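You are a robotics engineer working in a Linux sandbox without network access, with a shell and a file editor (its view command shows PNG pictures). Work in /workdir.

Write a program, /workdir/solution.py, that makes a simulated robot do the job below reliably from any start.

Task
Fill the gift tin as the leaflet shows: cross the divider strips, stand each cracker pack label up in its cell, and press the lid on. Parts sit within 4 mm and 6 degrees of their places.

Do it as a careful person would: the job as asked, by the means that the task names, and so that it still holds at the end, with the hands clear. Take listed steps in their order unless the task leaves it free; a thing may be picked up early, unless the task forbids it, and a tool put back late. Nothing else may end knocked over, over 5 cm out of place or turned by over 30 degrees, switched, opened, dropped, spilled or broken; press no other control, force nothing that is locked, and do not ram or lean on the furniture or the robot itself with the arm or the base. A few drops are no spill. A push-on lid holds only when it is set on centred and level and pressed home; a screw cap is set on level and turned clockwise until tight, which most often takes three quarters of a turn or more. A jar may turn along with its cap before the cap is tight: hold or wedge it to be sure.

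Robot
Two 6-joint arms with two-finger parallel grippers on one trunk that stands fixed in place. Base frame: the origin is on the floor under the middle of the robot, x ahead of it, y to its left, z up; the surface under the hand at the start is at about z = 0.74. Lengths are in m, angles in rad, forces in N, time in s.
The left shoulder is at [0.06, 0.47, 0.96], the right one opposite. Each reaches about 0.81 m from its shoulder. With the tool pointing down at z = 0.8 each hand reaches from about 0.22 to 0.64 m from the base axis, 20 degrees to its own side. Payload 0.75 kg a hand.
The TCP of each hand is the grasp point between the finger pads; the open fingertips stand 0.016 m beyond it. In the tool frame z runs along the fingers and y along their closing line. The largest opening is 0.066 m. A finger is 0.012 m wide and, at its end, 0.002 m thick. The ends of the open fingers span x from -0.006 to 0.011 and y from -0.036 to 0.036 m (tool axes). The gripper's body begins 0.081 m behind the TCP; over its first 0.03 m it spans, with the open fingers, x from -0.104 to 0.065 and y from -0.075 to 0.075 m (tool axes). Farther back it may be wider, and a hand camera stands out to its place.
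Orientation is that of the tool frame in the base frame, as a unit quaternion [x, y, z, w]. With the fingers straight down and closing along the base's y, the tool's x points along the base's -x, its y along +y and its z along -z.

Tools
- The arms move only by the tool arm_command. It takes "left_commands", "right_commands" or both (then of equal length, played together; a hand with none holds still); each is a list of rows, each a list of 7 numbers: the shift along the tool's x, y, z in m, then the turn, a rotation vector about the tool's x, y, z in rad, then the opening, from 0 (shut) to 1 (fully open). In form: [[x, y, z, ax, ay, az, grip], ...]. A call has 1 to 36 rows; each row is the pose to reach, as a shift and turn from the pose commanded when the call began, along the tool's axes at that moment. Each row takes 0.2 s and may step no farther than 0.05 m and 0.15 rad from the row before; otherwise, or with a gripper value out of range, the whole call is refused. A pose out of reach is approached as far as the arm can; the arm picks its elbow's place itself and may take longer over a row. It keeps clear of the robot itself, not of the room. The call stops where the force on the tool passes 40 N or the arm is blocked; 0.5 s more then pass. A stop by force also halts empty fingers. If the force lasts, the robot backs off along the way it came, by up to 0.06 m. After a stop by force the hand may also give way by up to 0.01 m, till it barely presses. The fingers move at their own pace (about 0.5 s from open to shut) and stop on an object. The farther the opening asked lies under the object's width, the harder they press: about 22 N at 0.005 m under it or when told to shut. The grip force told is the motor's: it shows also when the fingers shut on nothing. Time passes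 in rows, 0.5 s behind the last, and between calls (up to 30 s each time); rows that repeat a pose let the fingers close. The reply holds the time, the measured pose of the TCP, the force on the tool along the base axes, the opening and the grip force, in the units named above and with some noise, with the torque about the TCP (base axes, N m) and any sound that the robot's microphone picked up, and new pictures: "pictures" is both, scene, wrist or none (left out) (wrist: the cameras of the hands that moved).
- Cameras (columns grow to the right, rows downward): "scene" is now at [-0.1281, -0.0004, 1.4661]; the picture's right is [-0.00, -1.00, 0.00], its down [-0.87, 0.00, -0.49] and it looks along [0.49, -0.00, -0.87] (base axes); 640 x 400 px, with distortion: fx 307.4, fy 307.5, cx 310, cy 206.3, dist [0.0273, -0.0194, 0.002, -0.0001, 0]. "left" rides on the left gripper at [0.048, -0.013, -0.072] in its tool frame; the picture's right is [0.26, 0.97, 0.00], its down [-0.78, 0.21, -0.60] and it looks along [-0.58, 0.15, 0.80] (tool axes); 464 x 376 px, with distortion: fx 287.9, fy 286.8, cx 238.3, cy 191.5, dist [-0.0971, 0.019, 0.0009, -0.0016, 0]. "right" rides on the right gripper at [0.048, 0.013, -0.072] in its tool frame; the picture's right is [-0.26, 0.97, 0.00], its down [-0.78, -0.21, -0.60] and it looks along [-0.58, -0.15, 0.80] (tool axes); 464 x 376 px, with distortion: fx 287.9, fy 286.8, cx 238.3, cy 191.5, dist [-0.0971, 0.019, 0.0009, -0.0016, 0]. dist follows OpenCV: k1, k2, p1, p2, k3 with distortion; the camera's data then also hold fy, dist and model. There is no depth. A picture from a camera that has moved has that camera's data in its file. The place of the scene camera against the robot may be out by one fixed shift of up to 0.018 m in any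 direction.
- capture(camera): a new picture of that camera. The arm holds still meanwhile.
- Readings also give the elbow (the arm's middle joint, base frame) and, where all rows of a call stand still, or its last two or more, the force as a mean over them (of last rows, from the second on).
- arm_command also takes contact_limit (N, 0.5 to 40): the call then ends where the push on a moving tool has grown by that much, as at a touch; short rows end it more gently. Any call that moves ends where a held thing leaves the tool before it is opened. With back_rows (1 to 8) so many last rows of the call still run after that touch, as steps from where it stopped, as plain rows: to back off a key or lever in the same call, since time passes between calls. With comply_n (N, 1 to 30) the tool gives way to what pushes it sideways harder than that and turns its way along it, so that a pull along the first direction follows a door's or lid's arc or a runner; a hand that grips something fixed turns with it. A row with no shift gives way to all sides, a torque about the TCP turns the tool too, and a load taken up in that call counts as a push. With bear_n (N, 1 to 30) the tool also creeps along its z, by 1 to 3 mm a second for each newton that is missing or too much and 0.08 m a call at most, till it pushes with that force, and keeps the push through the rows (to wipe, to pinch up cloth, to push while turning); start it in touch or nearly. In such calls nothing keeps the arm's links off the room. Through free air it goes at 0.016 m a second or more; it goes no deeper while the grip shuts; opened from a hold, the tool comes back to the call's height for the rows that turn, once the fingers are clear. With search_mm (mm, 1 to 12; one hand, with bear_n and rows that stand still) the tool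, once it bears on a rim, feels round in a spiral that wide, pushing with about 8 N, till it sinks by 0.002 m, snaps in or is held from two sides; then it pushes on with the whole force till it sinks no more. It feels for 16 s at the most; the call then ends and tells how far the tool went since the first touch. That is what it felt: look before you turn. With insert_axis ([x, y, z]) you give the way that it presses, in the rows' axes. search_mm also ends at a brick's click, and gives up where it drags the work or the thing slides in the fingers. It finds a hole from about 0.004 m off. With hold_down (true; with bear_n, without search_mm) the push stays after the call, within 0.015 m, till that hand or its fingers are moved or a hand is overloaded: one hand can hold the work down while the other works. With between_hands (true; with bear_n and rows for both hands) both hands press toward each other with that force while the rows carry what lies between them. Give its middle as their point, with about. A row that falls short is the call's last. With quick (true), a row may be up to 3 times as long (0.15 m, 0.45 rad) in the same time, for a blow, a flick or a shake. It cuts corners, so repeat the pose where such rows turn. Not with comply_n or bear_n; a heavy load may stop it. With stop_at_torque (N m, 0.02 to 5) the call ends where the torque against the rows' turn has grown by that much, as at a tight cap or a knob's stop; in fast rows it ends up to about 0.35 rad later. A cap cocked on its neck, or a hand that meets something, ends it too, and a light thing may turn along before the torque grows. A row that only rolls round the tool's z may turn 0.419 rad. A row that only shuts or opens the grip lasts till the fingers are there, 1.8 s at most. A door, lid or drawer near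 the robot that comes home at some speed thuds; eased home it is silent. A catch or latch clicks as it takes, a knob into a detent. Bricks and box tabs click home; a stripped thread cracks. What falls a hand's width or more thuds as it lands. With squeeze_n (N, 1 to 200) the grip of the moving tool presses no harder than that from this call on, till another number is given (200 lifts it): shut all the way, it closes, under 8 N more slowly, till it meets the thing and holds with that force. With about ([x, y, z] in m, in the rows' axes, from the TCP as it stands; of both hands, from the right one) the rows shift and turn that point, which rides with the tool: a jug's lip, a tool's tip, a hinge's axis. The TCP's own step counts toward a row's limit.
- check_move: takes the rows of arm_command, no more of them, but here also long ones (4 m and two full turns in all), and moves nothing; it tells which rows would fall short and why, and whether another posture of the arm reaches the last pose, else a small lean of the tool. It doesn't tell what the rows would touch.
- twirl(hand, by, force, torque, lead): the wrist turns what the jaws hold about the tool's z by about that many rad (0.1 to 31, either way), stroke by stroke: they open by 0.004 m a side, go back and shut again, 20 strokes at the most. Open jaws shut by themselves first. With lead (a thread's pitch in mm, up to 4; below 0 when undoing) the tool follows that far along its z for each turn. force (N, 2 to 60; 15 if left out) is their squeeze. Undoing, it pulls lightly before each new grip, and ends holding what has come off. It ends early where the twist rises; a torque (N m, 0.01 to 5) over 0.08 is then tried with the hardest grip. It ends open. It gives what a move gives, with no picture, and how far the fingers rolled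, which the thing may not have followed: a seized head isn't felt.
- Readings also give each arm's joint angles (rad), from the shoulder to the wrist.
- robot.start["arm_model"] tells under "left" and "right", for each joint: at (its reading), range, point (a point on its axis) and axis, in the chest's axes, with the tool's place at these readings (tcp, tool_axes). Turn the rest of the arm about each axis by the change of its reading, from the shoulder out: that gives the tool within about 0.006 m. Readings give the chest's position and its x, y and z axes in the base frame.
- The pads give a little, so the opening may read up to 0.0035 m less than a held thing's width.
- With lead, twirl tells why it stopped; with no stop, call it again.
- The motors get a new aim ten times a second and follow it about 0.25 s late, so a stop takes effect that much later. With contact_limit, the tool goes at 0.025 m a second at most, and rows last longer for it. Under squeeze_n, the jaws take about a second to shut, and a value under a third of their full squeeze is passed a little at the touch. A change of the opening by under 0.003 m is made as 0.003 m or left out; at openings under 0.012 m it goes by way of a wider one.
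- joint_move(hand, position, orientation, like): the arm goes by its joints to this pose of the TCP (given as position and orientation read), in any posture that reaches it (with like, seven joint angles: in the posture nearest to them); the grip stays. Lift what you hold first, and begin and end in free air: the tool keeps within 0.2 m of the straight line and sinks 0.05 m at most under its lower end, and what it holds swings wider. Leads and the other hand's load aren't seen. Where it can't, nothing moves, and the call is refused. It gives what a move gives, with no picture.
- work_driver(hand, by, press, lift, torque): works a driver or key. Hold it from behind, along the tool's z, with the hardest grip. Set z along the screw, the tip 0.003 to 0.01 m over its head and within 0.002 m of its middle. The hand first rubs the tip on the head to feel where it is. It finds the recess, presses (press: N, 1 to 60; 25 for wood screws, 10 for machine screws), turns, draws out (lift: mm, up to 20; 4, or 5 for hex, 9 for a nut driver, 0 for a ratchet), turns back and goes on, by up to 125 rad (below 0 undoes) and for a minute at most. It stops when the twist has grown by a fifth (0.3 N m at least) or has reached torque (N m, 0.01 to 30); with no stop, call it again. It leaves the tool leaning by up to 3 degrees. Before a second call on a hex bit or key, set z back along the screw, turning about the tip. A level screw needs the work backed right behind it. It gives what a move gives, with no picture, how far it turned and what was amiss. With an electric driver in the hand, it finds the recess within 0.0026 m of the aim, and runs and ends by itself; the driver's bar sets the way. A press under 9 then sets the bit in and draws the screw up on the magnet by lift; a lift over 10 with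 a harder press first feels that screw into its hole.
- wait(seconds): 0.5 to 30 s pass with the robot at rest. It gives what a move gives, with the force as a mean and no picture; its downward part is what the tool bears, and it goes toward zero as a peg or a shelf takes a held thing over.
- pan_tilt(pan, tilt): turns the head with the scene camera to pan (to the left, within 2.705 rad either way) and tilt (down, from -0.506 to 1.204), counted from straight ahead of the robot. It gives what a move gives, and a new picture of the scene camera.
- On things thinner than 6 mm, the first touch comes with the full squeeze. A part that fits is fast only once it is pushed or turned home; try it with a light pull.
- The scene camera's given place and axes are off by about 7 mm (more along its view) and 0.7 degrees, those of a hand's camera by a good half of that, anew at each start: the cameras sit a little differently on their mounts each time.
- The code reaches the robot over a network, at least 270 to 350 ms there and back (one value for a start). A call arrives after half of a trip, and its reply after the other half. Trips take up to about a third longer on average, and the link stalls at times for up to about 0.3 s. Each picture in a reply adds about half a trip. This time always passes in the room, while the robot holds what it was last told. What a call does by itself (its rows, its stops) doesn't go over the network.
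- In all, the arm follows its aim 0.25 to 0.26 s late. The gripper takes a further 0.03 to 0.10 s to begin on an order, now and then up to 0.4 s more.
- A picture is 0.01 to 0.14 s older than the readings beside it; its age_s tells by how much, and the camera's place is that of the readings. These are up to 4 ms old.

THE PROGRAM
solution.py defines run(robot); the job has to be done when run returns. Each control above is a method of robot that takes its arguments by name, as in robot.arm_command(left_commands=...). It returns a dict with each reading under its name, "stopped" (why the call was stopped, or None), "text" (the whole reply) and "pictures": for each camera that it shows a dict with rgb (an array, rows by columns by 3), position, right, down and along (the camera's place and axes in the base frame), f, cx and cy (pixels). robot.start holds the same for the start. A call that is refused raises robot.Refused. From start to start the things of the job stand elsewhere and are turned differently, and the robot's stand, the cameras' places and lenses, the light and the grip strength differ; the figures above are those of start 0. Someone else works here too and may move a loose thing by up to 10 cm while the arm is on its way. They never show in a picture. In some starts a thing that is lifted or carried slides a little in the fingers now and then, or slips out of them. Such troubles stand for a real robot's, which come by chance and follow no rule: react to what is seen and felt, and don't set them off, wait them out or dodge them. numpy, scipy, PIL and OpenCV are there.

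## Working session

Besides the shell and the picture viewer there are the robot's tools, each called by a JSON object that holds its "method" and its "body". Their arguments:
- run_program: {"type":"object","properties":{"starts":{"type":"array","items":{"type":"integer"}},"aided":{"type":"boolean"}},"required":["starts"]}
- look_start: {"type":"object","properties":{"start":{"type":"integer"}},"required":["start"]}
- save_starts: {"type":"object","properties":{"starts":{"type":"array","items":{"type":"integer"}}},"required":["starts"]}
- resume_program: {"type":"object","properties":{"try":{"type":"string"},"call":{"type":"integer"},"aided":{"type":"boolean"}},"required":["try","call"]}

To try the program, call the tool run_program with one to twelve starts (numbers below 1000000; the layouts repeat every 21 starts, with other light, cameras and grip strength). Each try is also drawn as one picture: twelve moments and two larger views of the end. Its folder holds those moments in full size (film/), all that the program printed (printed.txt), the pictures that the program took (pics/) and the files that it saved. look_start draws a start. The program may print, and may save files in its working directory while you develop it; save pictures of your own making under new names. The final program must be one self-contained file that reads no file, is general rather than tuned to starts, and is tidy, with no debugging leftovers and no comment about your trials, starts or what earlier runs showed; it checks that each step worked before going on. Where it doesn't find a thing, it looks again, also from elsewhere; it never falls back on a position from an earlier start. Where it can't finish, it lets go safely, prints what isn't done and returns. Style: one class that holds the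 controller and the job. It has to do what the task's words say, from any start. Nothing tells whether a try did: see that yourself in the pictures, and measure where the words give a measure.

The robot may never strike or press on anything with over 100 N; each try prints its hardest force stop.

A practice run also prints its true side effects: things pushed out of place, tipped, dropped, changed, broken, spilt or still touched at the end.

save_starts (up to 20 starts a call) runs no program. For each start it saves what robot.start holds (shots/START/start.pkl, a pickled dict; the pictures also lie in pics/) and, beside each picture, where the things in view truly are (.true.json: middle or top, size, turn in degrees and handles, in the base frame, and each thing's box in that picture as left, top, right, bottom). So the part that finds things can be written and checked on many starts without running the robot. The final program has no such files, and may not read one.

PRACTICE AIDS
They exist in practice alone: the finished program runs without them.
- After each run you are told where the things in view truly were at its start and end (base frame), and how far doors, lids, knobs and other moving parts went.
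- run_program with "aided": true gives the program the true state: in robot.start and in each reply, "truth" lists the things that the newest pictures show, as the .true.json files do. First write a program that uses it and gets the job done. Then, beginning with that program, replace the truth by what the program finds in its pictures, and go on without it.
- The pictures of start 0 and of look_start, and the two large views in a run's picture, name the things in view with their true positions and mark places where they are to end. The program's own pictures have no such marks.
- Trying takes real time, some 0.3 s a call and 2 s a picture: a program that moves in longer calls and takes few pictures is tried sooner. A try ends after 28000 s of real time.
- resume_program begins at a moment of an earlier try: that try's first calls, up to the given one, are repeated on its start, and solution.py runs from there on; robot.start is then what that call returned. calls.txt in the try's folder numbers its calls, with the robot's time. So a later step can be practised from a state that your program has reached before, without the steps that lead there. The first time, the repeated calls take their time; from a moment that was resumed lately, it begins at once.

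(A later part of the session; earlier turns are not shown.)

```bash
cd /workdir; cat src/e_plan.py src/g_work.py src/z_run.py
```

```text
    # Planning.

    def pack_tops(self, tin, but=None):
        loose = [pack.top for pack in self.packs if pack is not but]
        return loose + [self.cell_top(cell, tin) for cell in self.filled]

    def cell_top(self, cell, tin):
        return carry(tin, [cell[0] * CELL, cell[1] * CELL, TIN_FLOOR + PACK_HEIGHT])

    def headroom(self, poses, opening, margin, tin=None, tops=(), rack=True, lid=True):
        """How far the hand at these poses stays above all within `margin` of it; with no opening, but for its fingers."""
        hand = hand_points(opening) if opening else np.vstack(hand_parts(0)[1:])
        points = np.vstack([carry(pose, hand) for pose in poses])
        margin = np.tile(margin + 0.012 * (hand[:, 2] < -0.06), len(poses))

        def gap(pose, half):
            return (np.abs(carry(inv(pose), points)[:, :2]) - half).max(1)

        zones = [(points[:, 0] - PLATE_EDGE, PLATE_TOP - TABLE), (SEALER_EDGE - points[:, 1], 0.1),
                 (0.33 - points[:, 1], 0.026), (gap(self.block, BLOCK_HALF), 0.06)]
        zones += [(norm(points[:, :2] - top[:2], axis=1) - PACK_RADIUS, top[2] - TABLE) for top in tops]
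        if rack:
            zones.append((gap(self.place("rack"), RACK_HALF), RACK_TOP if self.racked else 0.02))
        if lid:
            zones.append((gap(self.place("lid"), LID_HALF), TIN_HEIGHT))
        if tin is not None:
            zones.append((np.maximum(gap(tin, TIN_OUTER), -gap(tin, TIN_INNER)), TIN_HEIGHT))
        return (points[:, 2] - TABLE - np.max([(gaps < margin) * height for gaps, height in zones], 0)).min()

    def strip_pose(self, strip):
        return self.place("rack") @ shift([0, (1.5 - strip) * RACK_PITCH, RACK_TOP])

    def plan_seat(self, held, seat, tin):
        """Which way round the right hand best sets a strip, held at `held`, into its seat."""
        plans = []
        for half_turn, askew in product(QUARTERS[::2], (STRIP_ASKEW, -STRIP_ASKEW)):
            pose, turned = (tin @ SEATS[seat] @ half_turn @ frame(turn(Z, angle)) @ inv(held) for angle in (0, askew))
            path = self.route("right", [raised(pose, STRIP_LIFT), raised(turned, STRIP_LIFT), pose], margin=0.02)
            if path is not None and path[:, 4].min() > 0 and self.headroom([pose], 0.014, 0.003, tin) > 0.004:
                cost = strain(path) + 0.02 * np.abs(path[:, 5]).max()
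                plans.append(Record(cost=cost, seat=SEATS[seat] @ half_turn, askew=askew))
        return min(plans, key=cost_of, default=None)

    def plan_strip(self, strip, seat, tin):
        """How the right hand holds a strip so that it reaches both the rack and the seat."""
        best = None
        choices = product((0, 0.012, -0.012, 0.047, -0.047), np.arange(-6, 7) * 0.1, (0, np.pi))
        for offset, lean, heading in sorted(choices, key=lambda choice: 8 * abs(choice[0]) + abs(choice[1])):
            cost = 8 * abs(offset) + abs(lean)
            if best and cost > best.cost:
                break
            hold = pinch(upright([offset, 0, -STRIP_GRIP_DEPTH], heading), lean)
            pose = self.strip_pose(strip) @ hold
            path = self.route("right", [hover(pose), pose, raised(pose, 0.08)])
            ending = path is not None and path[:, 4].min() > 0 and self.plan_seat(inv(hold), seat, tin)
            if ending and self.headroom([pose], 0.024, 0.004, tin, self.pack_tops(tin), rack=False) > 0.004:
                cost += strain(path) + ending.cost + 0.02 * abs(path[0, 5])
                if not best or cost < best.cost:
                    best = Record(cost=cost, hold=hold)
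        return best

    def plan_strips(self, tin, count):
        """The strips for the next `count` seats with their plans, chosen so that the hardest of them is easiest."""
        @cache
        def plan(strip, seat):
            return self.plan_strip(strip, seat, tin) if self.slots_up[strip] == (seat < 2) else None

        held = [self.plan_seat(load.pose, self.seated, tin) for load in self.load.values() if load and load.kind == "strip"]
        seats = range(self.seated + len(held), min(4, self.seated + count))
        best = Record(cost=np.inf, strips=None, plans=None)
        for strips in permutations(self.racked, len(seats)) if all(held) else ():
            if all(map(plan, strips[::-1], seats[::-1])):
                plans = held + list(map(plan, strips, seats))
                best = min(best, Record(cost=max(plan.cost for plan in plans), strips=strips, plans=plans), key=cost_of)
        return best

    def pack_grips(self, top, hands, tin, tops, steepest=1.0):
        """The ways to take a pack whose top is at `top`, easiest first; the last ones stretch the arm to its limit."""
        leans = sorted(np.arange(-9, 10) * 0.11, key=lambda lean: abs(lean) + 0.3 * max(0, lean - 0.3))
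        for lean, short in [(lean, 0) for lean in leans] + [(0.88, 0.004), (0.99, 0.004), (0.99, 0.01)]:
            grips, hold = [], pack_hold(lean, short)
            for hand, bearing in product(hands if abs(lean) <= steepest else (), np.arange(24) * np.pi / 12):
                heading = bearing + np.arctan2(*(top - SHOULDER[hand])[1::-1])
                pose = upright(top, heading) @ hold
                if norm(pose[:3, 3] - HAND * pose[:3, 2] - SHOULDER[hand]) > UPPER_ARM + FOREARM:
                    continue
                path = self.route(hand, [hover(pose), pose, raised(pose, PACK_LIFT)], margin=0 if short else 0.05)
                if path is None or path[:, 4].min() < (0.1 if short else 0.2):
                    continue
                margin = next((m for m in (0.014, 0.006) if self.headroom([pose], WIDEST, m, tin, tops) > 0.005), None)
                if margin:
                    cost = abs(lean) + strain(path) + 0.03 * abs(path[0, 5]) + 0.2 * (margin < 0.01)
                    grips.append(Record(cost=cost, hand=hand, heading=heading, hold=hold, lean=lean))
            for hand in hands:
                yield from sorted((grip for grip in grips if grip.hand == hand), key=cost_of)[:1]

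    def plan_drop(self, hand, held, top, tin, tops):
        """How the hand stands a pack, held at `held`, with its top at `top`, and from how high it lets go."""
        plans = []
        for heading in yaw_of(tin) + np.arange(16) * np.pi / 8:
            pose = upright(top, heading) @ inv(held)
            path = self.route(hand, [raised(pose, PACK_LIFT), pose], margin=0.04)
            if path is not None and path[:, 4].min() > 0.2:
                height = max(0.002, 0.0015 - self.headroom([pose], PACK_RELEASE, 0.002, tin, tops))
                outward = norm(carry(inv(tin) @ pose, self.mount[hand][:3, 3])[:2]) - norm(carry(inv(tin), top)[:2])
                cost = 70 * height + strain(path) + 0.03 * abs(path[0, 5]) + 2 * outward + 0.1
                if height < 0.018:
                    plans.append(Record(cost=cost, heading=heading, height=height))
        return min(plans, key=cost_of, default=None)

    def plan_pack(self, top, cells, hands, tin, tops):
        """The best grip with which a pack goes straight from `top` into one of these cells."""
        best = None
        for grip in self.pack_grips(top, hands, tin, tops, steepest=0.6):
            if best and abs(grip.lean) > best.cost:
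                break
            for cell in cells if grip.lean < 0.4 else ():
                drop = self.plan_drop(grip.hand, inv(grip.hold), self.cell_top(cell, tin), tin, tops)
                if drop and (not best or grip.cost + drop.cost < best.cost):
                    best = Record(cost=grip.cost + drop.cost, grip=grip, cell=cell)
        return best

    def bare_table(self, spot):
        """Whether the last picture from the head shows nothing but the table around this spot."""
        grid = level_grid(spot, 0.04, 0.008, TABLE)
        colours = sample(tints(self.scene), project(self.scene, carry(inv(self.camera(self.scene)), grid)))
        return shade_shares(colours)[..., 0].mean() > 0.93

    def plan_aside(self, pack, hands, way):
        """A grip and a free spot, off the tin's `way`, from which the pack is easy to put into the tin later."""
        tops = self.pack_tops(way[0], but=pack)
        spots = level_grid((0.4, 0), (0.15, 0.48), 0.03, pack.top[2]).reshape(-1, 3)
        room = np.min([(np.abs(carry(inv(pose), spots)[:, :2]) - half).max(1) for pose, half in
                       [(pose, TIN_OUTER) for pose in way] + [(self.place("rack"), RACK_HALF), (self.place("lid"), LID_HALF)]]
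                      + [norm(spots[:, :2] - top[:2], axis=1) - PACK_RADIUS for top in tops + [pack.top]], 0)
        costs = norm(spots[:, :2] - [0.3, 0.3], axis=1) - 2 * np.minimum(room, 0.075)
        spots = [spot for spot in spots[np.argsort(costs)][room[np.argsort(costs)] > 0.05] if self.bare_table(spot)]
        for grip in self.pack_grips(pack.top, hands, way[0], tops):
            for spot in spots:
                drop = self.plan_drop(grip.hand, inv(grip.hold), spot, way[0], tops)
                if drop and drop.height < 0.003 and self.plan_pack(spot, self.open_cells(pack.flavour), HANDS, way[-1], tops):
                    return Record(grip=grip, spot=spot)
        return None

    def in_the_way(self, poses, opening, but=None):
        """The loose packs that the hand would touch at these poses."""
        points = np.vstack([carry(pose, hand_points(opening)) for pose in poses])
        low = points[points[:, 2] < TABLE + PACK_HEIGHT + 0.005, :2]
        return [pack for pack in self.packs if pack is not but and np.any(norm(low - pack.top[:2], axis=1) < PACK_RADIUS + 0.018)]

    def plan_cover(self, held, near, tin):
        """From which side the right hand, coming from the joint angles `near`, hooks the lid held at `held` over the tin."""
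        plans, start = [], self.tool("right", near)
        for quarter, slope in product(range(4), (0.12, 0.18)):
            end = tin @ lid_hooked(quarter, slope) @ inv(held)
            away = shift(0.025 * (tin @ QUARTERS[quarter])[:3, 0]) @ end
            poses = between(start, raised(end, LID_CARRY - end[2, 3]), np.linspace(0, 1, 12)) + [end, away, raised(away, 0.08)]
            path = self.route("right", poses, near, 0.03)
            if path is not None and np.abs(path[:, 4]).min() > 0.2 and self.headroom([end, away], 0, 0.002, tin, lid=False) > 0.004:
                cost = strain(path) + 0.1 * np.abs(path[0] - path[-1]).sum() + 4 * (slope - 0.12)
                plans.append(Record(cost=cost, quarter=quarter, slope=slope))
        return min(plans, key=cost_of, default=None)

    def plan_lid(self, tin):
        """By which edge, and with which bend of the wrist, the right hand takes the lid to the tin."""
        plans = []
        for quarter, slant, flip, pitch, roll in product(QUARTERS, (0, 0.3, -0.3, 0.6, -0.6), (1, -1), (0.3, 0.45), (0, np.pi)):
            hold = quarter @ lid_hold(slant, flip, pitch)
            pose = self.place("lid") @ hold
            away = shift(-0.03 * pose[:3, 2]) @ pose
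            path = self.route("right", [raised(away, 0.08), away, pose, raised(pose, LID_CARRY - pose[2, 3])], roll * np.eye(6)[3], 0.03)
            if path is None or np.abs(path[:, 4]).min() < 0.2 or self.headroom([pose, away], 0, 0.002, tin) < 0.002:
                continue
            held = inv(lid_hold(slant, flip, 0))
            ending = self.plan_cover(held, path[-1], tin)
            if ending:
                cost = strain(path) + ending.cost + 0.4 * abs(slant) + 0.1 * (path[0, 4] < 0) + 2 * (pitch - 0.3)
                plans.append(Record(cost=cost, hold=hold, held=held, near=path[0]))
        return min(plans, key=cost_of, default=None)

    def awkwardness(self, tin, stages, limit):
        """How hard these stages of the job would be with the tin standing there; infinite beyond `limit`."""
        worst = self.plan_strips(tin, 4 if "strips" in stages else 1).cost if "strip" in stages else 0
        if worst > limit:
            return np.inf
        holds = [inv(pack_hold(lean)) for lean in (0.11, 0.22)]
        for cell in (cell for flavour in CELLS for cell in self.open_cells(flavour) if "packs" in stages):
            if not any(self.plan_drop("left", held, self.cell_top(cell, tin), tin, []) for held in holds):
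                return np.inf
        return worst if "lid" not in stages or self.plan_lid(tin) else np.inf

    def tin_room(self, tin):
        """The gap between the tin at this pose and the rack, the lid or the robot's plate."""
        rim = carry(tin, TIN_OUTLINE)
        gaps = [(np.abs(carry(inv(self.place(thing)), rim)[:, :2]) - half).max(1).min()
                for thing, half in (("rack", RACK_HALF), ("lid", LID_HALF))]
        return min(*gaps, rim[:, 0].min() - PLATE_EDGE)

    def plan_drag(self, way, hands):
        """By which wall a hand draws the tin along `way`, and which packs have to go first."""
        plans = []
        offsets, depth = ((CELL / 2, -CELL / 2), 0.002) if self.filled else ((0, 0.045, -0.045, 0.065, -0.065), 0.011)
        for offset, lean, heading in product(offsets, np.arange(-5, 6) * 0.17, (1, -1)):
            grip = pinch(upright([TIN_OUTER - 0.001, offset, TIN_HEIGHT - depth], heading * np.pi / 2), lean)
            fingers = carry(grip, hand_parts(0.024)[0])
            if np.abs(fingers[fingers[:, 2] < TIN_HEIGHT + 0.003, 1]).max() > TIN_INNER - 0.005:
                continue
            for hand, quarter in product(hands, QUARTERS):
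                poses = [tin @ quarter @ grip for tin in way]
                path = self.route(hand, [hover(poses[0])] + poses + [hover(poses[-1])], margin=0.05)
                if path is None or path[:, 4].min() < 0.2 or min(
                        self.headroom(poses, 0.024, 0.006), self.headroom(poses[:1], 0, 0.004, way[0])) < 0.005:
                    continue
                swept = self.in_the_way(poses, 0.024)
                swept += [pack for pack in self.packs if not any(pack is other for other in swept) and min(
                    norm(np.maximum(np.abs(carry(inv(tin), pack.top)[:2]) - TIN_OUTER, 0)) for tin in way[1:]) < PACK_RADIUS + 0.014]
                cost = abs(lean) + 3 * abs(offset) + strain(path) + len(swept)
                plans.append(Record(cost=cost, hand=hand, hold=quarter @ grip, blocking=swept))
        return min(plans, key=cost_of, default=None)

    def plan_way(self, stages):
        """Poses along which the tin comes to a spot that suits these stages of the job."""
        def remoteness(spot):
            return norm(np.subtract(spot, (0.3, 0.01, 0)) * [3, 3, 0.5])

        tin, best = self.place("tin"), Record(cost=1.8, way=None)
        least = min(0.012, self.tin_room(tin) - 0.002)
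        spots = product(np.arange(0.28, 0.36, 0.015), np.arange(-0.05, 0.14, 0.015), np.arange(-2, 4) * 0.14)
        for spot in sorted(spots, key=remoteness):
            goal = upright([*spot[:2], TABLE], spot[2])
            cost = remoteness(spot) + 15 * max(0, 0.025 - self.tin_room(goal))
            if cost > best.cost - 0.15 or self.tin_room(goal) < 0.013:
                continue
            shares = np.linspace(0, 1, 13)
            ways = ([shift(bulge * np.sin(np.pi * share) * Y) @ pose for pose, share in zip(between(tin, goal, shares), shares)]
                    for bulge in (0, 0.03, 0.06, -0.03))
            way = next((way for way in ways if min(map(self.tin_room, way)) >= least), None)
            cost += self.awkwardness(goal, stages, best.cost - cost) if way else np.inf
            if cost < best.cost:
                best = Record(cost=cost, way=way)
        return best.way

    def open_cells(self, flavour):
        return [cell for cell in CELLS[flavour] if cell not in self.filled]

    # The job as a whole.

    def wake(self):
        """Takes both arms from where they start to their resting places and turns the head to the bench."""
        for hand in HANDS:
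            self.view(hand, self.reading)
        for hand in HANDS:
            self.jump(hand, self.parking(hand))
        self.reading = self.robot.pan_tilt(pan=0, tilt=1.0)

    def withdraw(self, hand):
        """Takes the hand straight up and out of the way, with its load if that is still in it."""
        if self.load[hand] and not self.grips(hand, self.load[hand].kind):
            self.load[hand] = None
        if not self.load[hand] and self.opening[hand] == 0:
            self.squeeze(hand, min(WIDEST, self.reading[hand + "_opening"] + 0.012))
        lack = 0.01 - self.altitude(self.tool(hand), self.body(hand))
        if lack > 0 and not self.load[hand] and self.tool(hand)[2, 2] > -0.55:
            self.glide(hand, self.tool(hand) @ shift(-0.025 * Z), 0.005, free=False)
        if lack > 0:
            inward = unit((SHOULDER[hand] - self.tool(hand)[:3, 3]) * [1, 1, 0])
            goals = (shift(lack * (Z + slope * inward)) @ self.tool(hand) for slope in (0, 0.3, -0.3, 0.8))
            goal = next((goal for goal in goals if self.solve(hand, goal, self.joints(hand)) is not None), None)
            if goal is not None:
                self.glide(hand, goal, 0.006, free=False)
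        if not self.load[hand]:
            self.opening[hand] = WIDEST
        self.park(hand)

    def withdraw_both(self):
        for hand in sorted(HANDS, key=lambda hand: -self.tool(hand)[2, 3]):
            self.withdraw(hand)

    def next_step(self):
        flavour = next((flavour for flavour in CELLS if self.open_cells(flavour)), None)
        if self.seated < 4:
            self.bring_tin(["strip", "strips", "packs", "lid"])
            self.set_strip()
        elif flavour:
            self.bring_tin(["packs", "lid"])
            self.set_pack(flavour)
        elif self.covered:
            self.press_lid()
        elif self.holder("lid"):
            self.lay_lid()
        else:
            self.bring_tin(["lid"])
            self.park("left")
            self.take_lid()

    def work(self):
        self.wake()
        for _ in range(MOST_SETBACKS):
            try:
                self.withdraw_both()
                self.look_over()
                while not self.closed:
                    self.next_step()
                break
            except (RuntimeError, self.robot.Refused) as setback:
                print(f"Looking again: {setback}.")
        self.withdraw_both()
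        print("The tin is filled and closed." if self.closed else "Not done.")


def run(robot):
    GiftTinJob(robot).work()
```

```bash
cd /workdir; sed -n 1,260p src/f_job.py
```

```text
    # Looking.

    def tin_model(self):
        return lambda eye: tin_edges(eye, self.seated, self.filled)

    def rack_model(self):
        return lambda eye: rack_edges(eye, self.racked)

    def free_hands(self):
        return [hand for hand in HANDS if not self.load[hand]]

    def holder(self, kind):
        return next((hand for hand in HANDS if self.load[hand] and self.load[hand].kind == kind), None)

    def other_hand(self, hand):
        other = HANDS[hand == "left"]
        pivots = links(other, self.joints(other))[2]
        return np.vstack([carry(self.tool(other), self.body(other)), np.linspace(pivots[2], pivots[3], 12)])

    def go_look(self, hand, target, toward, distance, roll=None):
        self.swing(hand, self.viewpoint(hand, target, toward, distance, roll, self.other_hand(hand)))
        return self.picture(hand)

    def views_of(self, hand, target, distance):
        """Pictures of `target` by this hand's camera: from where it is, then from other sides."""
        yield self.picture(hand)
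        back = unit((SHOULDER[hand] - target) * [1, 1, 0])
        for side in (0.7, -0.7):
            yield self.go_look(hand, target, Z + 0.5 * back + side * np.cross(Z, back), distance)

    def study_tin(self, hand, count):
        """Looks at the tin with the wrist turned either way, which calibrates the arm where it will work."""
        middle = carry(self.place("tin"), 0.03 * Z)
        back, seen = unit((SHOULDER[hand] - middle) * [1, 1, 0]), 0
        for slant, roll in ((0.2, 1.2), (0.8, -1.2), (0.5, 0), (0, -0.6)):
            seen += bool(self.see(self.go_look(hand, middle, Z + slant * back, 0.23, roll), "tin", self.tin_model()))
            if seen == count:
                return
        require(False, "the tin isn't where it was")

    def overviews(self):
        """Pictures of the bench: the last one from the head, then new ones from each free hand in turn."""
        yield self.scene
        for x, hand in product((0.4, 0.58), self.free_hands()):
            view = self.go_look(hand, np.array([x, -0.2 * SIDE[hand], TABLE]), [-0.4, 0, 1], 0.36)
            self.park(hand)
            yield view

    def spot(self, thing, model):
        """Finds the thing wherever it stands on the table."""
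        require(any(self.see(view, thing, model, 0.55, rough) for view in self.overviews()
                    for rough in outlines(view, self.camera(view), thing)), f"the {thing} can't be seen")

    def spot_packs(self):
        """Finds the packs that stand on the table, looking on until all that are still wanted are found."""
        held = [load.flavour for load in self.load.values() if load and load.kind == "pack"]
        wanted = {flavour: len(self.open_cells(flavour)) - held.count(flavour) for flavour in CELLS}
        self.packs = []
        for view in self.overviews():
            for pack in find_packs(view, self.camera(view), BENCH_MIDDLE, BENCH_HALF, TABLE + PACK_HEIGHT):
                outside = np.abs(carry(inv(self.place("tin")), pack.top)[:2]).max() > TIN_OUTER
                if outside and wanted[pack.flavour] and all(norm(pack.top - other.top) > 0.04 for other in self.packs):
                    wanted[pack.flavour] -= 1
                    self.packs.append(pack)
            if not any(wanted.values()):
                return

    def look_over(self):
        """Finds all things anew, and with that calibrates the cameras against the arms."""
        self.scene = self.picture("scene")
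        if not self.holder("lid"):
            self.spot("lid", lid_edges)
            self.block = self.block if self.covered else self.place("lid")
        if self.covered:
            lid = self.place("lid")
            return self.loosen("tin", 0.008, 0.05, upright([*lid[:2, 3], TABLE], yaw_of(lid)))
        self.spot("tin", self.tin_model())
        if self.racked:
            self.spot("rack", self.rack_model())
        for hand in self.free_hands():
            self.study_tin(hand, 2)
            self.park(hand)
        if not self.slots_up:
            self.study_rack("right")
        self.spot_packs()

    def sight_pack(self, view, flavour, top):
        """Where the top of the pack that stands near `top` is, or None."""
        found = [pack for pack in find_packs(view, self.camera(view), top, 0.025, top[2]) if pack.flavour == flavour]
        if found and self.see(view, "pack", pack_edges(flavour), rough=upright(found[0].top, 0)):
            return np.r_[self.place("pack")[:2, 3], top[2]]
        return None

    def shows_strip(self, view, seat):
        """Whether the top edge of a strip runs within a few millimetres of this seat's."""
        tin = inv(self.camera(view)) @ self.place("tin")
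        reach = int(np.ceil(0.002 * view.focal[0] / norm(tin[:3, 3])))
        found = profiles(view, tin, lambda eye: seat_edges(eye, seat, self.filled), reach)
        return found is not None and np.mean(found.answer.max(1) > 10) > 0.75

    def shows_pack(self, view, cell):
        """Whether the pack that belongs in this cell stands in it, label up."""
        flavour, top = next(name for name in CELLS if cell in CELLS[name]), self.cell_top(cell, self.place("tin"))
        guess = inv(self.camera(view)) @ upright(top, 0)
        fit = fit_model(view, guess, pack_edges(flavour), scatter([0.002, 0.002, 0.002], [0.03, 0.03, 0.001]))
        if fit is None or fit.hits.sum() < 35:
            return False
        miss = untwist(inv(guess) @ fit.pose)
        return fit.share > 0.6 and norm(miss[:2]) < 0.006 and miss[2] < 0.005 and norm(miss[3:5]) < 0.1

    # The steps of the job.

    def grips(self, hand, kind):
        least, most = GRIP_WIDTHS[kind]
        return least < self.reading[hand + "_opening"] < most

    def grasp(self, hand, kind, force=200):
        self.squeeze(hand, 0, force)
        require(self.grips(hand, kind), f"the {hand} hand missed the {kind}")

    def take_pack(self, pack, grip):
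        hand = grip.hand

        def gripping(top):
            poses = [upright(top, grip.heading) @ pack_hold(grip.lean, short) for short in np.arange(7) * 0.002]
            return next((pose for pose in poses if self.solve(hand, pose, margin=0.005) is not None), poses[0])

        self.park(HANDS[hand == "left"])
        self.opening[hand] = WIDEST
        self.swing(hand, self.solve(hand, hover(gripping(pack.top))))
        sightings = (self.sight_pack(view, pack.flavour, pack.top) for view in self.views_of(hand, pack.top, 0.17))
        top = next((top for top in sightings if top is not None), None)
        require(top is not None, f"a {pack.flavour} pack isn't where it was")
        pack.top, pose = top, gripping(top)
        self.swing(hand, self.solve(hand, hover(pose)))
        self.glide(hand, raised(pose, 0.022), tolerance=0.002)
        last = self.sight_pack(self.picture(hand), pack.flavour, top)
        require(last is not None and norm(last - top) < 0.005, f"a {pack.flavour} pack isn't where it was")
        top, pose = last, gripping(last)
        self.glide(hand, pose, 0.006, 0.0013)
        self.grasp(hand, "pack", PACK_SQUEEZE)
        held = inv(self.tool(hand)) @ upright(top, grip.heading)
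        held[1, 3] = 0
        self.load[hand] = Record(kind="pack", pose=held, flavour=pack.flavour)
        self.packs = [other for other in self.packs if other is not pack]
        self.glide(hand, raised(pose, PACK_LIFT))

    def check_pack(self, hand):
        """Looks how the pack lies in the hand; gives the picture."""
        view, model = self.picture(hand), pack_edges(self.load[hand].flavour)
        spreads = (scatter([0.004 * slide, 0.0007, 0.004 * slide], [0.01, 0.08 * slide, 0.001]) for slide in (1, 2.5))
        require(any(self.see_load(view, hand, model, spread) for spread in spreads), "the pack in the hand can't be seen")
        return view

    def let_go(self, hand, opening):
        """Opens the fingers a little and draws them up clear before they open all the way."""
        self.squeeze(hand, opening)
        self.load[hand] = None
        start = self.tool(hand)
        self.glide(hand, raised(start, 0.035), 0.007)
        self.opening[hand] = WIDEST
        self.glide(hand, hover(start))

    def set_aside(self, pack, way):
        """Stands the pack where it is off the tin's way and easy to take later, first clearing what hinders that."""
        hands = self.free_hands()
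        plan = self.plan_aside(pack, hands, way)
        if plan is None:
            grip = next(self.pack_grips(pack.top, hands, way[0], []), None)
            require(grip, f"a {pack.flavour} pack is out of reach")
            hindering = self.in_the_way([upright(pack.top, grip.heading) @ grip.hold], WIDEST, but=pack)
            plans = ((other, self.plan_aside(other, hands, way)) for other in hindering)
            pack, plan = next(((other, plan) for other, plan in plans if plan), (pack, None))
            require(plan, f"a {pack.flavour} pack can't be taken")
        self.take_pack(pack, plan.grip)
        self.stand_pack(plan.grip.hand, plan.spot)

    def stand_pack(self, hand, spot):
        load, tin = self.load[hand], self.place("tin")
        drop = self.plan_drop(hand, load.pose, spot, tin, self.pack_tops(tin))
        require(drop, "the pack can't be stood on the table")
        pose = upright(spot, drop.heading) @ inv(load.pose)
        self.swing(hand, self.solve(hand, raised(pose, PACK_LIFT)))
        self.glide(hand, raised(pose, 0.015))
        self.glide(hand, pose, 0.004, free=False)
        self.let_go(hand, 0.058)
        self.packs.append(Record(flavour=load.flavour, top=spot))

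    def bring_tin(self, stages):
        """Sees to it that the tin stands where the first of these stages, and if it can the later ones, can be done."""
        tin = self.place("tin")
        berthed = self.berth is not None and norm((tin - self.berth)[:2, 3]) < 0.025
        if self.awkwardness(tin, stages[:1] if berthed else stages, 1.5 if berthed else 0.5) < np.inf:
            return
        way = next(filter(None, (self.plan_way(stages[:count]) for count in range(len(stages), 0, -1))), None)
        if way is None:
            return
        for _ in range(12):
            drag = self.plan_drag(way, self.free_hands())
            require(drag, "the tin is out of reach")
            if not drag.blocking:
                return self.drag_tin(drag, way)
            self.set_aside(min(drag.blocking, key=lambda pack: pack.top[0]), way)
        require(False, "the tin's way can't be cleared")

    def drag_tin(self, drag, way):
        hand = drag.hand
        self.park(HANDS[hand == "left"])
        self.study_tin(hand, 1)
        pose = self.place("tin") @ drag.hold
        require(norm((pose - way[0] @ drag.hold)[:3, 3]) < 0.01, "the tin isn't where it was")
        self.opening[hand] = 0.016 if self.filled else 0.024
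        self.swing(hand, self.solve(hand, hover(pose)))
        self.glide(hand, raised(pose, 0.025), tolerance=0.002)
        self.glide(hand, pose, 0.006, 0.0015)
        self.grasp(hand, "wall")
        fine = [step for start, end in zip(way, way[1:]) for step in between(start, end, (0.5, 1))]
        path = self.route(hand, [raised(tin @ drag.hold, 0.002) for tin in fine], self.joints(hand))
        require(path is not None and self.follow(hand, path, free=False), "the tin couldn't be drawn near")
        self.glide(hand, way[-1] @ drag.hold, 0.003, free=False)
        tin = self.tool(hand) @ inv(drag.hold)
        self.loosen("tin", 0.005, 0.05, upright([*tin[:2, 3], TABLE], yaw_of(tin)))
        self.berth = way[-1]
        self.let_go(hand, 0.016)
        for hand in sorted(HANDS, key=lambda other: other != drag.hand):
            if not self.load[hand]:
                self.study_tin(hand, 2)
                self.park(hand)

    def read_slots(self, view):
        """Tells the strips with their slots up by the gaps in their top edges."""
        white, gaps = whiteness(view), {}
        for strip in self.racked:
            to_camera, depths = inv(self.camera(view)) @ self.strip_pose(strip), []
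            for middle in (-CELL / 2, CELL / 2):
                line = carry(to_camera, np.outer(middle + np.arange(-0.012, 0.0121, 0.0005), X) - 0.0007 * Z)
                if in_sight(view, line).all():
                    shade = sample(white.rgb, project(view, line))[:, 0]
                    depths.append(1 - shade[14:-14].min() / np.median(shade))
            gaps[strip] = np.mean(depths) if depths else np.nan
        order = sorted(gaps, key=gaps.get, reverse=True)
        if np.isnan(list(gaps.values())).any() or gaps[order[1]] < 2 * gaps[order[2]]:
            return False
        self.slots_up = {strip: strip in order[:2] for strip in order}
        return True

    def study_rack(self, hand):
        middle = carry(self.place("rack"), RACK_TOP * Z)
        self.swing(hand, self.viewpoint(hand, middle, Z, 0.2, None, self.other_hand(hand)))
        require(any(self.see(view, "rack", self.rack_model()) and self.read_slots(view)
                    for view in self.views_of(hand, middle, 0.2)), "the strips can't be told apart")
        self.park(hand)

    def take_strip(self):
        hand, choices = "right", (self.plan_strips(self.place("tin"), count) for count in (4, 1))
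        choice = next((choice for choice in choices if choice.strips), None)
        require(choice, "the next strip is out of reach")
        strip, plan = choice.strips[0], choice.plans[0]
        self.opening[hand] = WIDEST
```

```bash
cd /workdir; sed -n 261,520p src/f_job.py
```

```text
        self.swing(hand, self.solve(hand, hover(self.strip_pose(strip) @ plan.hold)))
        views = self.views_of(hand, self.strip_pose(strip)[:3, 3], 0.2)
        require(any(self.see(view, "rack", self.rack_model()) for view in views), "the rack isn't where it was")
        pose = self.strip_pose(strip) @ plan.hold
        self.swing(hand, self.solve(hand, hover(pose)))
        self.opening[hand] = 0.024
        self.glide(hand, raised(pose, 0.032), tolerance=0.0015)
        self.glide(hand, pose, 0.005, 0.001)
        self.grasp(hand, "strip")
        held = inv(self.tool(hand)) @ self.strip_pose(strip)
        held[1, 3] = 0
        self.load[hand] = Record(kind="strip", pose=held)
        self.racked.remove(strip)
        self.loosen("rack", 0.002, 0.01)
        self.glide(hand, raised(pose, 0.02), 0.005)
        self.glide(hand, raised(pose, 0.08))

    def watch_tin(self, hand="left", sides=((-0.4, 0.7), (0.6, 0.6), (-0.8, 0.1))):
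        """Slanting pictures of the tin from these sides (as for the left hand), clear of the other arm."""
        middle = carry(self.place("tin"), 0.07 * Z)
        for x, y in sides:
            q = self.viewpoint(hand, middle, [x, -SIDE[hand] * y, 1], 0.27, None, self.other_hand(hand))
            if q is not None:
                self.swing(hand, q)
                yield self.picture(hand)

    def see_tin(self, view):
        return self.see(self.behind_loads(view), "tin", self.tin_model())

    def sight_across_strip(self, hand):
        """Measures how the strip lies in the hand, in a picture of its face that also shows the tin."""
        strip = self.tool(hand) @ self.load[hand].pose
        along, face = strip[:2, 0], strip[:2, 1] * np.sign(strip[:2, 1].sum())
        for view in self.watch_tin("left", (face, face + 0.6 * along, face - 0.6 * along)):
            require(self.see_tin(view), "the tin isn't where it was")
            for slide in (1, 3):
                spread = scatter([0.004 * slide, 0.0003, 0.004 * slide], [0.005, 0.06 * slide, 0.003])
                if self.see_load(whiteness(view), hand, strip_edges, spread):
                    return
        require(False, "the strip in the hand can't be seen")

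    def set_strip(self):
        """Brings the strip in askew, so that its ends pass the rim, then turns it straight and slides it down its guides."""
        hand = "right"
        if not self.load[hand]:
            self.take_strip()
        load = self.load[hand]
        plan = self.plan_seat(load.pose, self.seated, self.place("tin"))
        require(plan, "the strip's seat is out of reach")

        def seated(height, askew=0.0, aside=0.0):
            seat = self.place("tin") @ plan.seat
            outward = -np.sign(carry(inv(seat), SHOULDER[hand])[1])
            return seat @ upright([0, outward * aside, height], askew) @ inv(load.pose)

        for aside in (-0.0004, -0.0014, 0.0006, -0.0024, 0.0016):
            self.swing(hand, self.solve(hand, seated(STRIP_LIFT)))
            self.sight_across_strip(hand)
            self.glide(hand, seated(0.068, plan.askew), 0.008, 0.0015)
            self.glide(hand, seated(0.05, plan.askew), 0.005, 0.001)
            self.glide(hand, seated(0.05), 0.005, free=False)
            self.loosen("tin", 0.002, 0.015)
            require(any(self.see_tin(self.picture(camera)) for camera in (hand, "left")), "the tin isn't where it was")
            self.glide(hand, seated(0.039, 0, aside), 0.003, 0.001)
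            if self.work_down(hand, seated(0, 0, aside)):
                break
            for height, askew in ((0.05, 0), (0.05, plan.askew), (STRIP_LIFT, plan.askew)):
                self.glide(hand, seated(height, askew), 0.004, free=False)
            self.loosen("tin", 0.004, 0.04)
        else:
            require(False, "the strip catches above its seat")
        self.let_go(hand, 0.014)
        self.loosen("tin", 0.002, 0.01)
        self.seated += 1
        self.park(hand)
        require(any(self.see_tin(view) and self.shows_strip(view, self.seated - 1) for view in self.watch_tin()),
                "the strip isn't in its seat")
        self.park("left")

    def set_pack(self, flavour):
        hand = self.holder("pack")
        if hand is None:
            tin = self.place("tin")
            packs = [pack for pack in self.packs if pack.flavour == flavour]
            require(packs, f"no {flavour} pack can be seen")
            plans = [(pack, self.plan_pack(pack.top, self.open_cells(flavour), HANDS, tin, self.pack_tops(tin, but=pack))) for pack in packs]
            if not any(plan for _, plan in plans):
                return self.set_aside(min(packs, key=lambda pack: pack.top[0]), [tin])
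            pack, plan = max(((pack, plan) for pack, plan in plans if plan), key=lambda entry: entry[1].cost)
            self.take_pack(pack, plan.grip)
            hand = plan.grip.hand
        self.lower_pack(hand)

    def lower_pack(self, hand):
        load = self.load[hand]

        def plan():
            tin = self.place("tin")
            drops = [(cell, self.plan_drop(hand, load.pose, self.cell_top(cell, tin), tin, self.pack_tops(tin)))
                     for cell in self.open_cells(load.flavour)]
            require(any(drop for _, drop in drops), "the pack's cell is out of reach")
            return min(((cell, drop) for cell, drop in drops if drop), key=lambda entry: entry[1].cost)

        def standing(height):
            return raised(upright(self.cell_top(cell, self.place("tin")), drop.heading) @ inv(load.pose), height)

        for _ in range(3):
            (cell, drop), held = plan(), load.pose
            self.swing(hand, self.solve(hand, standing(PACK_LIFT)))
            view = self.check_pack(hand)
            if norm(carry(load.pose, SHAPES["pack"]) - carry(held, SHAPES["pack"]), axis=1).max() < 0.004:
                break
        if not self.see_tin(view):
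            other = HANDS[hand == "left"]
            require(any(map(self.see_tin, self.watch_tin(other))), "the tin isn't where it was")
            self.park(other)
        self.glide(hand, standing(0.065), 0.008, 0.0012)
        self.glide(hand, standing(0.04), 0.007, 0.001)
        for height in (0.028, drop.height):
            self.glide(hand, standing(height), 0.005, free=False)
            require(self.tool(hand)[2, 3] < standing(height + 0.004)[2, 3], "the pack catches above its cell")
        self.settle(hand, standing(drop.height), 0.0008, free=False)
        self.let_go(hand, PACK_RELEASE)
        self.loosen("tin", 0.001, 0.005)
        views = self.views_of(hand, self.cell_top(cell, self.place("tin")), 0.2)
        require(any(self.shows_pack(view, cell) for view in views), "the pack doesn't stand in its cell")
        self.filled[cell] = load.flavour

    def take_lid(self):
        hand = "right"
        self.opening[hand] = WIDEST
        middle = self.place("lid")[:3, 3]
        self.swing(hand, self.viewpoint(hand, middle, [-0.2, 0, 1], 0.25, 0))
        require(any(self.see(view, "lid", lid_edges) for view in self.views_of(hand, middle, 0.25)), "the lid isn't where it was")
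        plan = self.plan_lid(self.place("tin"))
        require(plan, "the lid is out of reach")

        def holding(back=0.0):
            return self.place("lid") @ plan.hold @ shift(-back * Z)

        self.swing(hand, self.solve(hand, raised(holding(0.03), 0.08), plan.near))
        require(self.see(self.picture(hand), "lid", lid_edges, 0.4), "the lid isn't where it was")
        self.block = self.place("lid")
        self.opening[hand] = 0.045
        self.glide(hand, holding(0.025), 0.008)
        self.glide(hand, holding(), 0.004, 0.001)
        self.grasp(hand, "lid")
        self.load[hand] = Record(kind="lid", pose=plan.held)
        self.glide(hand, raised(holding(), 0.03), 0.005)
        self.glide(hand, raised(holding(), LID_CARRY - holding()[2, 3]), 0.008)

    def lay_lid(self):
        hand = "right"
        load = self.load[hand]
        require(self.see_load(self.picture("scene"), hand, lid_edges, scatter(0.006, [0.05, 0.05, 0.1])), "the lid in the hand can't be seen")
        plan = self.plan_cover(load.pose, self.joints(hand), self.place("tin"))
        require(plan, "the lid can't be brought over the tin")

        def hooked(overshoot, height):
            return self.place("tin") @ lid_hooked(plan.quarter, plan.slope, overshoot, height) @ inv(load.pose)

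        require(any(map(self.see_tin, self.watch_tin())), "the tin isn't where it was")
        self.glide(hand, hooked(0.004, LID_CARRY - hooked(0, 0)[2, 3]), 0.012)
        for spread in (scatter(0.005, [0.03, 0.03, 0.06]), scatter(0.002, 0.02)):
            require(self.see_load(self.picture("left"), hand, lid_edges, spread), "the lid in the hand can't be seen")
            self.glide(hand, hooked(0.004, 0.022), 0.005, 0.0007)
        self.glide(hand, hooked(0.004, 0.004), 0.002, free=False)
        self.glide(hand, hooked(-0.003, 0.002), 0.002, free=False)
        self.squeeze(hand, 0.026)
        self.load[hand] = None
        away = shift(0.025 * (self.place("tin") @ QUARTERS[plan.quarter])[:3, 0]) @ self.tool(hand)
        self.glide(hand, raised(away, 0.002), 0.003, free=False)
        self.covered = True
        self.loosen("tin", 0.003, 0.02)
        self.glide(hand, raised(away, 0.08))
        self.park(hand)

    def lean(self, hand):
        """Leans down with the fingertips, harder and harder, till a little after the lid is heard to snap."""
        q = self.joints(hand)
        rest, give = self.lead(hand, q, np.zeros(6)), -jacobian(hand, q)[2] / STIFFNESS
        for push in np.arange(12, 70, 5):
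            aims = list(np.linspace(self.aim[hand], rest + push * give, 5)[1:])
            going = self.send(hand, aims + aims[-1:] * 3)
            self.snapped |= "snap" in self.reading["text"]
            if not going or self.reading[hand + "_force"][2] > (23 if self.snapped else 33):
                break
        self.send(hand, np.linspace(self.aim[hand], rest, 4)[1:])

    def sight_cover(self):
        """The pose of the lid that lies on the tin, in the tin's frame."""
        for view in self.watch_tin("left", ((0.8, 0.8), (-0.8, 0.8), (0, 0.7))):
            self.see(view, "tin", foot_edges)
            tin = inv(self.camera(view)) @ self.place("tin")
            fit = fit_model(view, tin @ shift((LID_SEATED + 0.005) * Z), lid_edges, scatter(0.006, [0.04, 0.04, 0.04]))
            if fit and fit.share > 0.6:
                return inv(tin) @ fit.pose
        require(False, "the lid doesn't lie on the tin")

    def nudge_lid(self, lid):
        """Pushes the lid, which rests on the rim at `lid`, in from the side on which it hangs over and down."""
        rims = [carry(inv(quarter) @ lid @ quarter, LID_HALF * X) for quarter in QUARTERS]
        side = max(range(4), key=lambda k: rims[k][0] - 0.5 * rims[k][2])
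        along = np.clip(-2 * yaw_of(lid), -0.06, 0.06)
        touch = carry(lid @ QUARTERS[side], [LID_HALF + 0.01, along, -0.006])
        tin, outward = self.place("tin"), (self.place("tin") @ QUARTERS[side])[:3, 0]
        travel = max(0, touch @ QUARTERS[side][:3, 0] - LID_HALF - 0.01) + 0.004
        plans = []
        for hand, lean, facing in product(HANDS, (0, 0.25, 0.45), (1, -1)):
            pose = pinch(tin @ upright(touch, (side + 1 - facing) * np.pi / 2), facing * lean)
            start, end = shift(0.007 * outward) @ pose, shift(-travel * outward) @ pose
            path = self.route(hand, [raised(start, 0.06), start, end], margin=0.05)
            if path is not None and path[:, 4].min() > 0.2 and self.headroom([start], 0.001, 0.002, lid=False) > 0.003:
                plans.append(Record(cost=lean + strain(path) + 0.03 * abs(path[0, 5]) + (hand != "left"), hand=hand, start=start, end=end))
        require(plans, "the lid's edge is out of reach")
        plan = min(plans, key=cost_of)
        self.park(HANDS[plan.hand == "left"])
        self.opening[plan.hand] = 0
        self.swing(plan.hand, self.solve(plan.hand, raised(plan.start, 0.06)))
        self.glide(plan.hand, raised(plan.start, 0.02), 0.008, 0.0015)
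        self.glide(plan.hand, plan.start, 0.005, 0.001)
        self.glide(plan.hand, plan.end, 0.0015, free=False)
        self.glide(plan.hand, plan.start, 0.005)
        self.glide(plan.hand, raised(plan.start, 0.06))
        self.loosen("tin", 0.003, 0.02)
        self.opening[plan.hand] = WIDEST
        self.park("right")

    def press_lid(self):
        def lies_level(lid):
            return lid[2, 3] < LID_SEATED + 0.0035 and norm(lid[2, :2]) < 0.03

        hand, lid = "left", self.sight_cover()
        for _ in range(6):
            if not lies_level(lid):
                self.nudge_lid(lid)
                lid = self.sight_cover()
        require(lies_level(lid), "the lid rests on the rim")
        middle = carry(self.place("tin"), [*lid[:2, 3], LID_SEATED + 0.007])
        poses = (pinch(upright(middle, heading), 0) for heading in np.arange(8) * np.pi / 4)
        pose = min(poses, key=lambda pose: np.inf if (q := self.solve(hand, pose, margin=0.1)) is None else abs(q[5]))
        self.opening[hand] = 0
        self.swing(hand, self.solve(hand, raised(pose, 0.05)))
        self.glide(hand, raised(pose, 0.012), 0.006, 0.002)
        self.glide(hand, raised(pose, -0.004), 0.002, free=False)
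        self.lean(hand)
        self.glide(hand, raised(pose, 0.06))
        self.opening[hand] = WIDEST
        require(self.snapped and lies_level(self.sight_cover()), "the lid isn't home")
        self.closed = True
```

```bash
cd /workdir; cat dev/spy.py; cat dev/lib.py; cat dev/dry.py; ls runs runs/033* | head -80
```

```text
import pickle, traceback, sys, time
np.set_printoptions(linewidth=200,suppress=True,precision=1)
class Spy:
    def __init__(s,r):
        s.r=r; s.start=r.start; s.Refused=r.Refused; s.log=[dict(tag='start',o=r.start)]; s.job=None; s.truth={}; s.np=0; s.note(r.start); s.notes=[]
    def note(s,o):
        s.np+=len(o.get('pictures') or {})
        if o.get('truth'): s.truth=o['truth']
    def where(s):
        f=sys._getframe(2); names=[]
        while f:
            if isinstance(f.f_locals.get('self'),GiftTinJob) and f.f_code.co_name not in('send','follow','picture','views_of','<genexpr>','go_look','run','work','settle','wrapped'): names.append(f.f_code.co_name)
            f=f.f_back
        return '/'.join(names[::-1][-3:])
    def __getattr__(s,n):
        def f(**k):
            o=getattr(s.r,n)(**k); j=s.job; s.note(o); tag=s.where()
            e=dict(tag=tag,call=n,o={**s.log[-1]['o'],'pictures':None,**o},k={a:(v if not a.endswith('commands') else v[-1]) for a,v in k.items()},aim=dict(j.aim),state=j.state.copy())
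            e['job']=pickle.dumps({a:v for a,v in j.__dict__.items() if a not in('robot','reading','scene','wake')})
            s.log.append(e)
            extra=[l[:160] for l in o['text'].split('\n') if 'sound' in l or 'heard' in l or 'reach' in l]
            if o.get('stopped') or [x for x in extra if 'snap' not in x]: print('!!',len(s.log)-1+s.log[0].get('offset',0),tag,(o['stopped'] or '')[:110],extra[:2])
            return o
        return f
def watch(name):
    plain=getattr(GiftTinJob,name)
    def wrapped(self,view,what,*a,**k):
        before=self.load[what].pose.copy() if name=='see_load' else None
        fit=plain(self,view,what,*a,**k); spy=self.robot
        spy.notes.append((len(spy.log)-1,spy.log[-1]['tag'],name,view.camera,what,fit,None if before is None else untwist(inv(before)@self.load[what].pose)))
        return fit
    setattr(GiftTinJob,name,wrapped)
watch('see'); watch('see_load')
def run(robot):
    spy=Spy(robot); job=GiftTinJob(spy); spy.job=job
    try: experiment(job,spy)
    except Exception: print('\n'.join(l[:150] for l in traceback.format_exc().split('\n') if '^^' not in l and 'File' not in l)[-500:])
    finally:
        pickle.dump(spy.log,open('log.pkl','wb')); pickle.dump(spy.notes,open('notes.pkl','wb')); print('calls',len(spy.log),'pics',spy.np)
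def truth(spy,name): return [t for t in spy.truth if name in t['name']]

def restore(job,run,call):
    L=pickle.load(open(f'/workdir/runs/{run}/log.pkl','rb')); off=L[0].get('offset',0); call-=off
    e=next(e for e in L[call::-1] if 'job' in e); job.__dict__.update(pickle.loads(e['job'])); job.aim=dict(L[call]['aim']); job.state=L[call]['state'].copy()
    job.reading={**L[call]['o'],**job.reading}; job.robot.log[0]['offset']=call+off; job.robot.log[0]['o']=job.reading
    e=next((e for e in L[call::-1] if 'scene' in (e['o'].get('pictures') or {})),None)
    if e: job.scene=job.view('scene',e['o'])
import sys,pickle,glob,numpy as np,cv2
from PIL import Image
exec(compile(''.join(open(f).read() for f in sorted(glob.glob('/workdir/src/[a-y]*.py'))),'/workdir/solution.py','exec'))
np.set_printoptions(linewidth=200,suppress=True,precision=2)
def load(run): return pickle.load(open(glob.glob(f'/workdir/runs/{run}')[0]+'/log.pkl','rb'))
def sheet(ims,cols,scale=1,path='/workdir/tmp/a.png'):
    if scale!=1: ims=[cv2.resize(i,None,fx=scale,fy=scale,interpolation=cv2.INTER_CUBIC if scale>1 else cv2.INTER_AREA) for i in ims]
    H=max(i.shape[0] for i in ims); W=max(i.shape[1] for i in ims)
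    rows=-(-len(ims)//cols); out=np.zeros((rows*H,cols*W,3),np.uint8)
    for k,i in enumerate(ims): out[k//cols*H:k//cols*H+i.shape[0],k%cols*W:k%cols*W+i.shape[1]]=i
    Image.fromarray(out).save(path)
def pics(L): return [(e['tag'],c,p,e) for e in L for c,p in (e['o'].get('pictures') or {}).items()]
def draw(v,T,P,im=None,col=(255,0,0),sc=1,r=12):
    if im is None: im=cv2.resize(v.rgb.astype(np.uint8),None,fx=sc,fy=sc,interpolation=cv2.INTER_CUBIC)
    Q=carry(T,P); uv=project(v,Q)
    for (u,w),q in zip(uv,Q):
        if q[2]>0.005 and abs(u)<2000 and abs(w)<2000: cv2.circle(im,(int(((u+.5)*sc-.5)*16),int(((w+.5)*sc-.5)*16)),r,col,-1,cv2.LINE_AA,4)
    return im
def drawfit(v,f,sc=1,txt='',im=None):
    if f is None: return cv2.resize(v.rgb.astype(np.uint8),None,fx=sc,fy=sc)
    im=draw(v,f.pose,f.edges[f.hits,:3],im,(0,255,0),sc); draw(v,f.pose,f.edges[~f.hits,:3],im,(255,0,0),sc); cv2.putText(im,txt,(3,12),0,.45,(255,0,0),1); return im
def readpose(o,h): return frame(Rotation.from_quat(o[h+'_orientation']).as_matrix(),o[h+'_position'])
def readq(o,h): return np.delete(o[h+'_joint angles'],2)
def calib(v,h,w):
    N=camera_mount(h); A=adjoint(N); S=A@np.diag(np.array([.004]*3+[.005]*3)**2)@A.T
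    return fit_model(v,inv(N),lambda eye:finger_edges(w),S)

def rect(v,T,o,ex,ey,xs,ys,res=.2,grid=10,gain=1.1):
    x=np.arange(*xs,res); y=np.arange(*ys,res)[::-1]
    P=(np.array(o)+x[None,:,None]*np.array(ex)+y[:,None,None]*np.array(ey))/1000
    uv=project(v,carry(T,P)).astype(np.float32)
    im=np.clip(cv2.remap(v.rgb,uv[...,0],uv[...,1],cv2.INTER_CUBIC)*gain,0,255).astype(np.uint8)
    for g in range(int(np.ceil(xs[0]/grid))*grid,int(xs[1]),grid):
        u=int(round((g-xs[0])/res)); im[::6,u]=(255,0,0); cv2.putText(im,str(g),(u+1,10),0,.35,(0,0,255))
    for g in range(int(np.ceil(ys[0]/grid))*grid,int(ys[1]),grid):
        u=len(y)-1-int(round((g-ys[0])/res)); im[u,::6]=(255,0,0); cv2.putText(im,str(g),(0,u-1),0,.35,(0,0,255))
    return im

import json
def truth_of(s):
    out=[]
    for k in (s,s+21,s-21):
      for c in ('scene','left','right'):
        try: T=json.load(open(f'/workdir/shots/{k}/pics/000_{c}.true.json'))['things']
        except FileNotFoundError: continue
        for t in T:
            if not any(u['name']==t['name'] and np.linalg.norm(np.subtract(u['centre'],t['centre']))<.01 for u in out): out.append(t)
    return out
def fake(s=0):
    return GiftTinJob(Record(start=pickle.load(open(f'/workdir/shots/{s}/start.pkl','rb'))))
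def job_at(e):
    j=GiftTinJob(Record(start=e['o'])); j.__dict__.update(pickle.loads(e['job'])); return j

def staged(s):
    j=fake(s); tr=truth_of(s)
    for k,n,z in (('tin','gift',TABLE),('lid','tin lid',.803)):
        t=[t for t in tr if n in t['name']][0]; j.loosen(k,.01,.04,upright([*t['centre'][:2],z],wrap(np.radians(t['yaw']),np.pi/2)))
    t=[t for t in tr if 'divider' in t['name']]; j.loosen('rack',.01,.04,upright([*np.mean([x['centre'] for x in t],0)[:2],TABLE],wrap(np.radians(t[0]['yaw']),np.pi)))
    j.slots_up={0:True,1:True,2:False,3:False}; j.block=j.place("lid"); j.packs=[Record(flavour=t['name'].split()[0],top=np.array([*t['centre'][:2],.794])) for t in tr if 'pack' in t['name']]
    j.bare_table=lambda spot: not(spot[0]>.35 and spot[1]>.36)
    return j
# dry.py STARTS SEEDS: the job's planning alone, with the moves left out
exec(open('/workdir/dev/lib.py').read())
import time
def dry(s,seed):
    j=staged(s); R=np.random.default_rng(seed*100+s); story=[]
    if seed:
        j.state[:30]=R.normal(size=30)*np.sqrt(np.diag(j.spread)[:30]); d=R.normal(size=2)*.004
        for k in ('tin','rack','lid'): j.state[SLOTS[k]][:2]+=d
        for p in j.packs: p.top[:2]+=d+R.normal(size=2)*.002
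        j.slots_up=dict(zip(range(4),R.permutation([True,True,False,False])))
    j.block=j.place('lid')
    def take_pack(pack,grip):
        j.load[grip.hand]=Record(kind='pack',pose=inv(grip.hold),flavour=pack.flavour); j.packs=[o for o in j.packs if o is not pack]; story.append(f'{grip.hand[0]}{grip.lean:.1f}')
    def stand_pack(hand,spot):
        j.packs.append(Record(flavour=j.load[hand].flavour,top=spot)); j.load[hand]=None; story[-1]+='A'
    def lower_pack(hand):
        tin=j.place('tin'); load=j.load[hand]
        drops=[(c,j.plan_drop(hand,load.pose,j.cell_top(c,tin),tin,j.pack_tops(tin))) for c in j.open_cells(load.flavour)]
        require(any(d for _,d in drops),'cell out of reach'); c,d=min(((c,d) for c,d in drops if d),key=lambda e:e[1].cost)
        j.filled[c]=load.flavour; j.load[hand]=None; story[-1]+=f'^{d.height*1000:.0f}'
    def drag_tin(drag,way):
        j.loosen('tin',.001,.01,way[-1]@upright([*R.normal(size=2)*.004,0],R.normal()*.03)); j.berth=way[-1]; story.append(f'DRAG{drag.hand[0]}{drag.cost:.1f}({way[-1][0,3]*1000:.0f},{way[-1][1,3]*1000:.0f},{yaw_of(way[-1]):.1f})')
    def set_strip():
        choice=next((c for c in (j.plan_strips(j.place('tin'),n) for n in (4,1)) if c.strips),None); require(choice,'strip out of reach')
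        j.racked.remove(choice.strips[0]); j.seated+=1; story.append(f'S{choice.plans[0].cost:.1f}')
    def take_lid():
        p=j.plan_lid(j.place('tin')); require(p,'lid out of reach'); j.closed=True; story.append(f'L{p.cost:.1f}')
    for f in (take_pack,stand_pack,lower_pack,drag_tin,set_strip,take_lid): setattr(j,f.__name__,f)
    j.park=lambda h:None; t=time.time()
    try:
        for n in range(60):
            if j.closed: break
            j.next_step()
    except RuntimeError as e: story.append('FAIL '+str(e))
    if not j.closed or VERBOSE: print(s,seed,'ok' if j.closed else 'NOT',f'{time.time()-t:.0f}s',' '.join(story),flush=True)
VERBOSE=len(sys.argv)>3
for seed in eval(sys.argv[2]):
    for s in eval(sys.argv[1]): dry(s,seed)
runs:
003_start2
004_start2
005_start2
006_start5
007_start1
007_start4
007_start6
008_start4
009_start4
010_start4
011_start13
011_start26
011_start5
012_start5
013_start5
014_start5
015_start5
016_start5
017_start5
018_start5
019_start5
020_start5
021_start5
022_start5
023_start5
024_start5
025_start5
026_start5
027_start5
028_start5
029_start0
029_start1
029_start2
029_start3
030_start0
030_start1
030_start2
030_start3
030_start7
030_start8
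031_start10
031_start11
031_start12
031_start14
031_start15
031_start16
031_start8
031_start9
032_start9
033_start10
033_start17
033_start18
033_start19
033_start20
033_start25
033_start27
033_start34
033_start36
033_start47
034_start34
035_start34

runs/033_start10:
calls.txt
film
film.png
log.pkl
notes.pkl
pics
printed.txt
solution.py

runs/033_start17:
calls.txt
film
film.png
log.pkl
notes.pkl
pics
```

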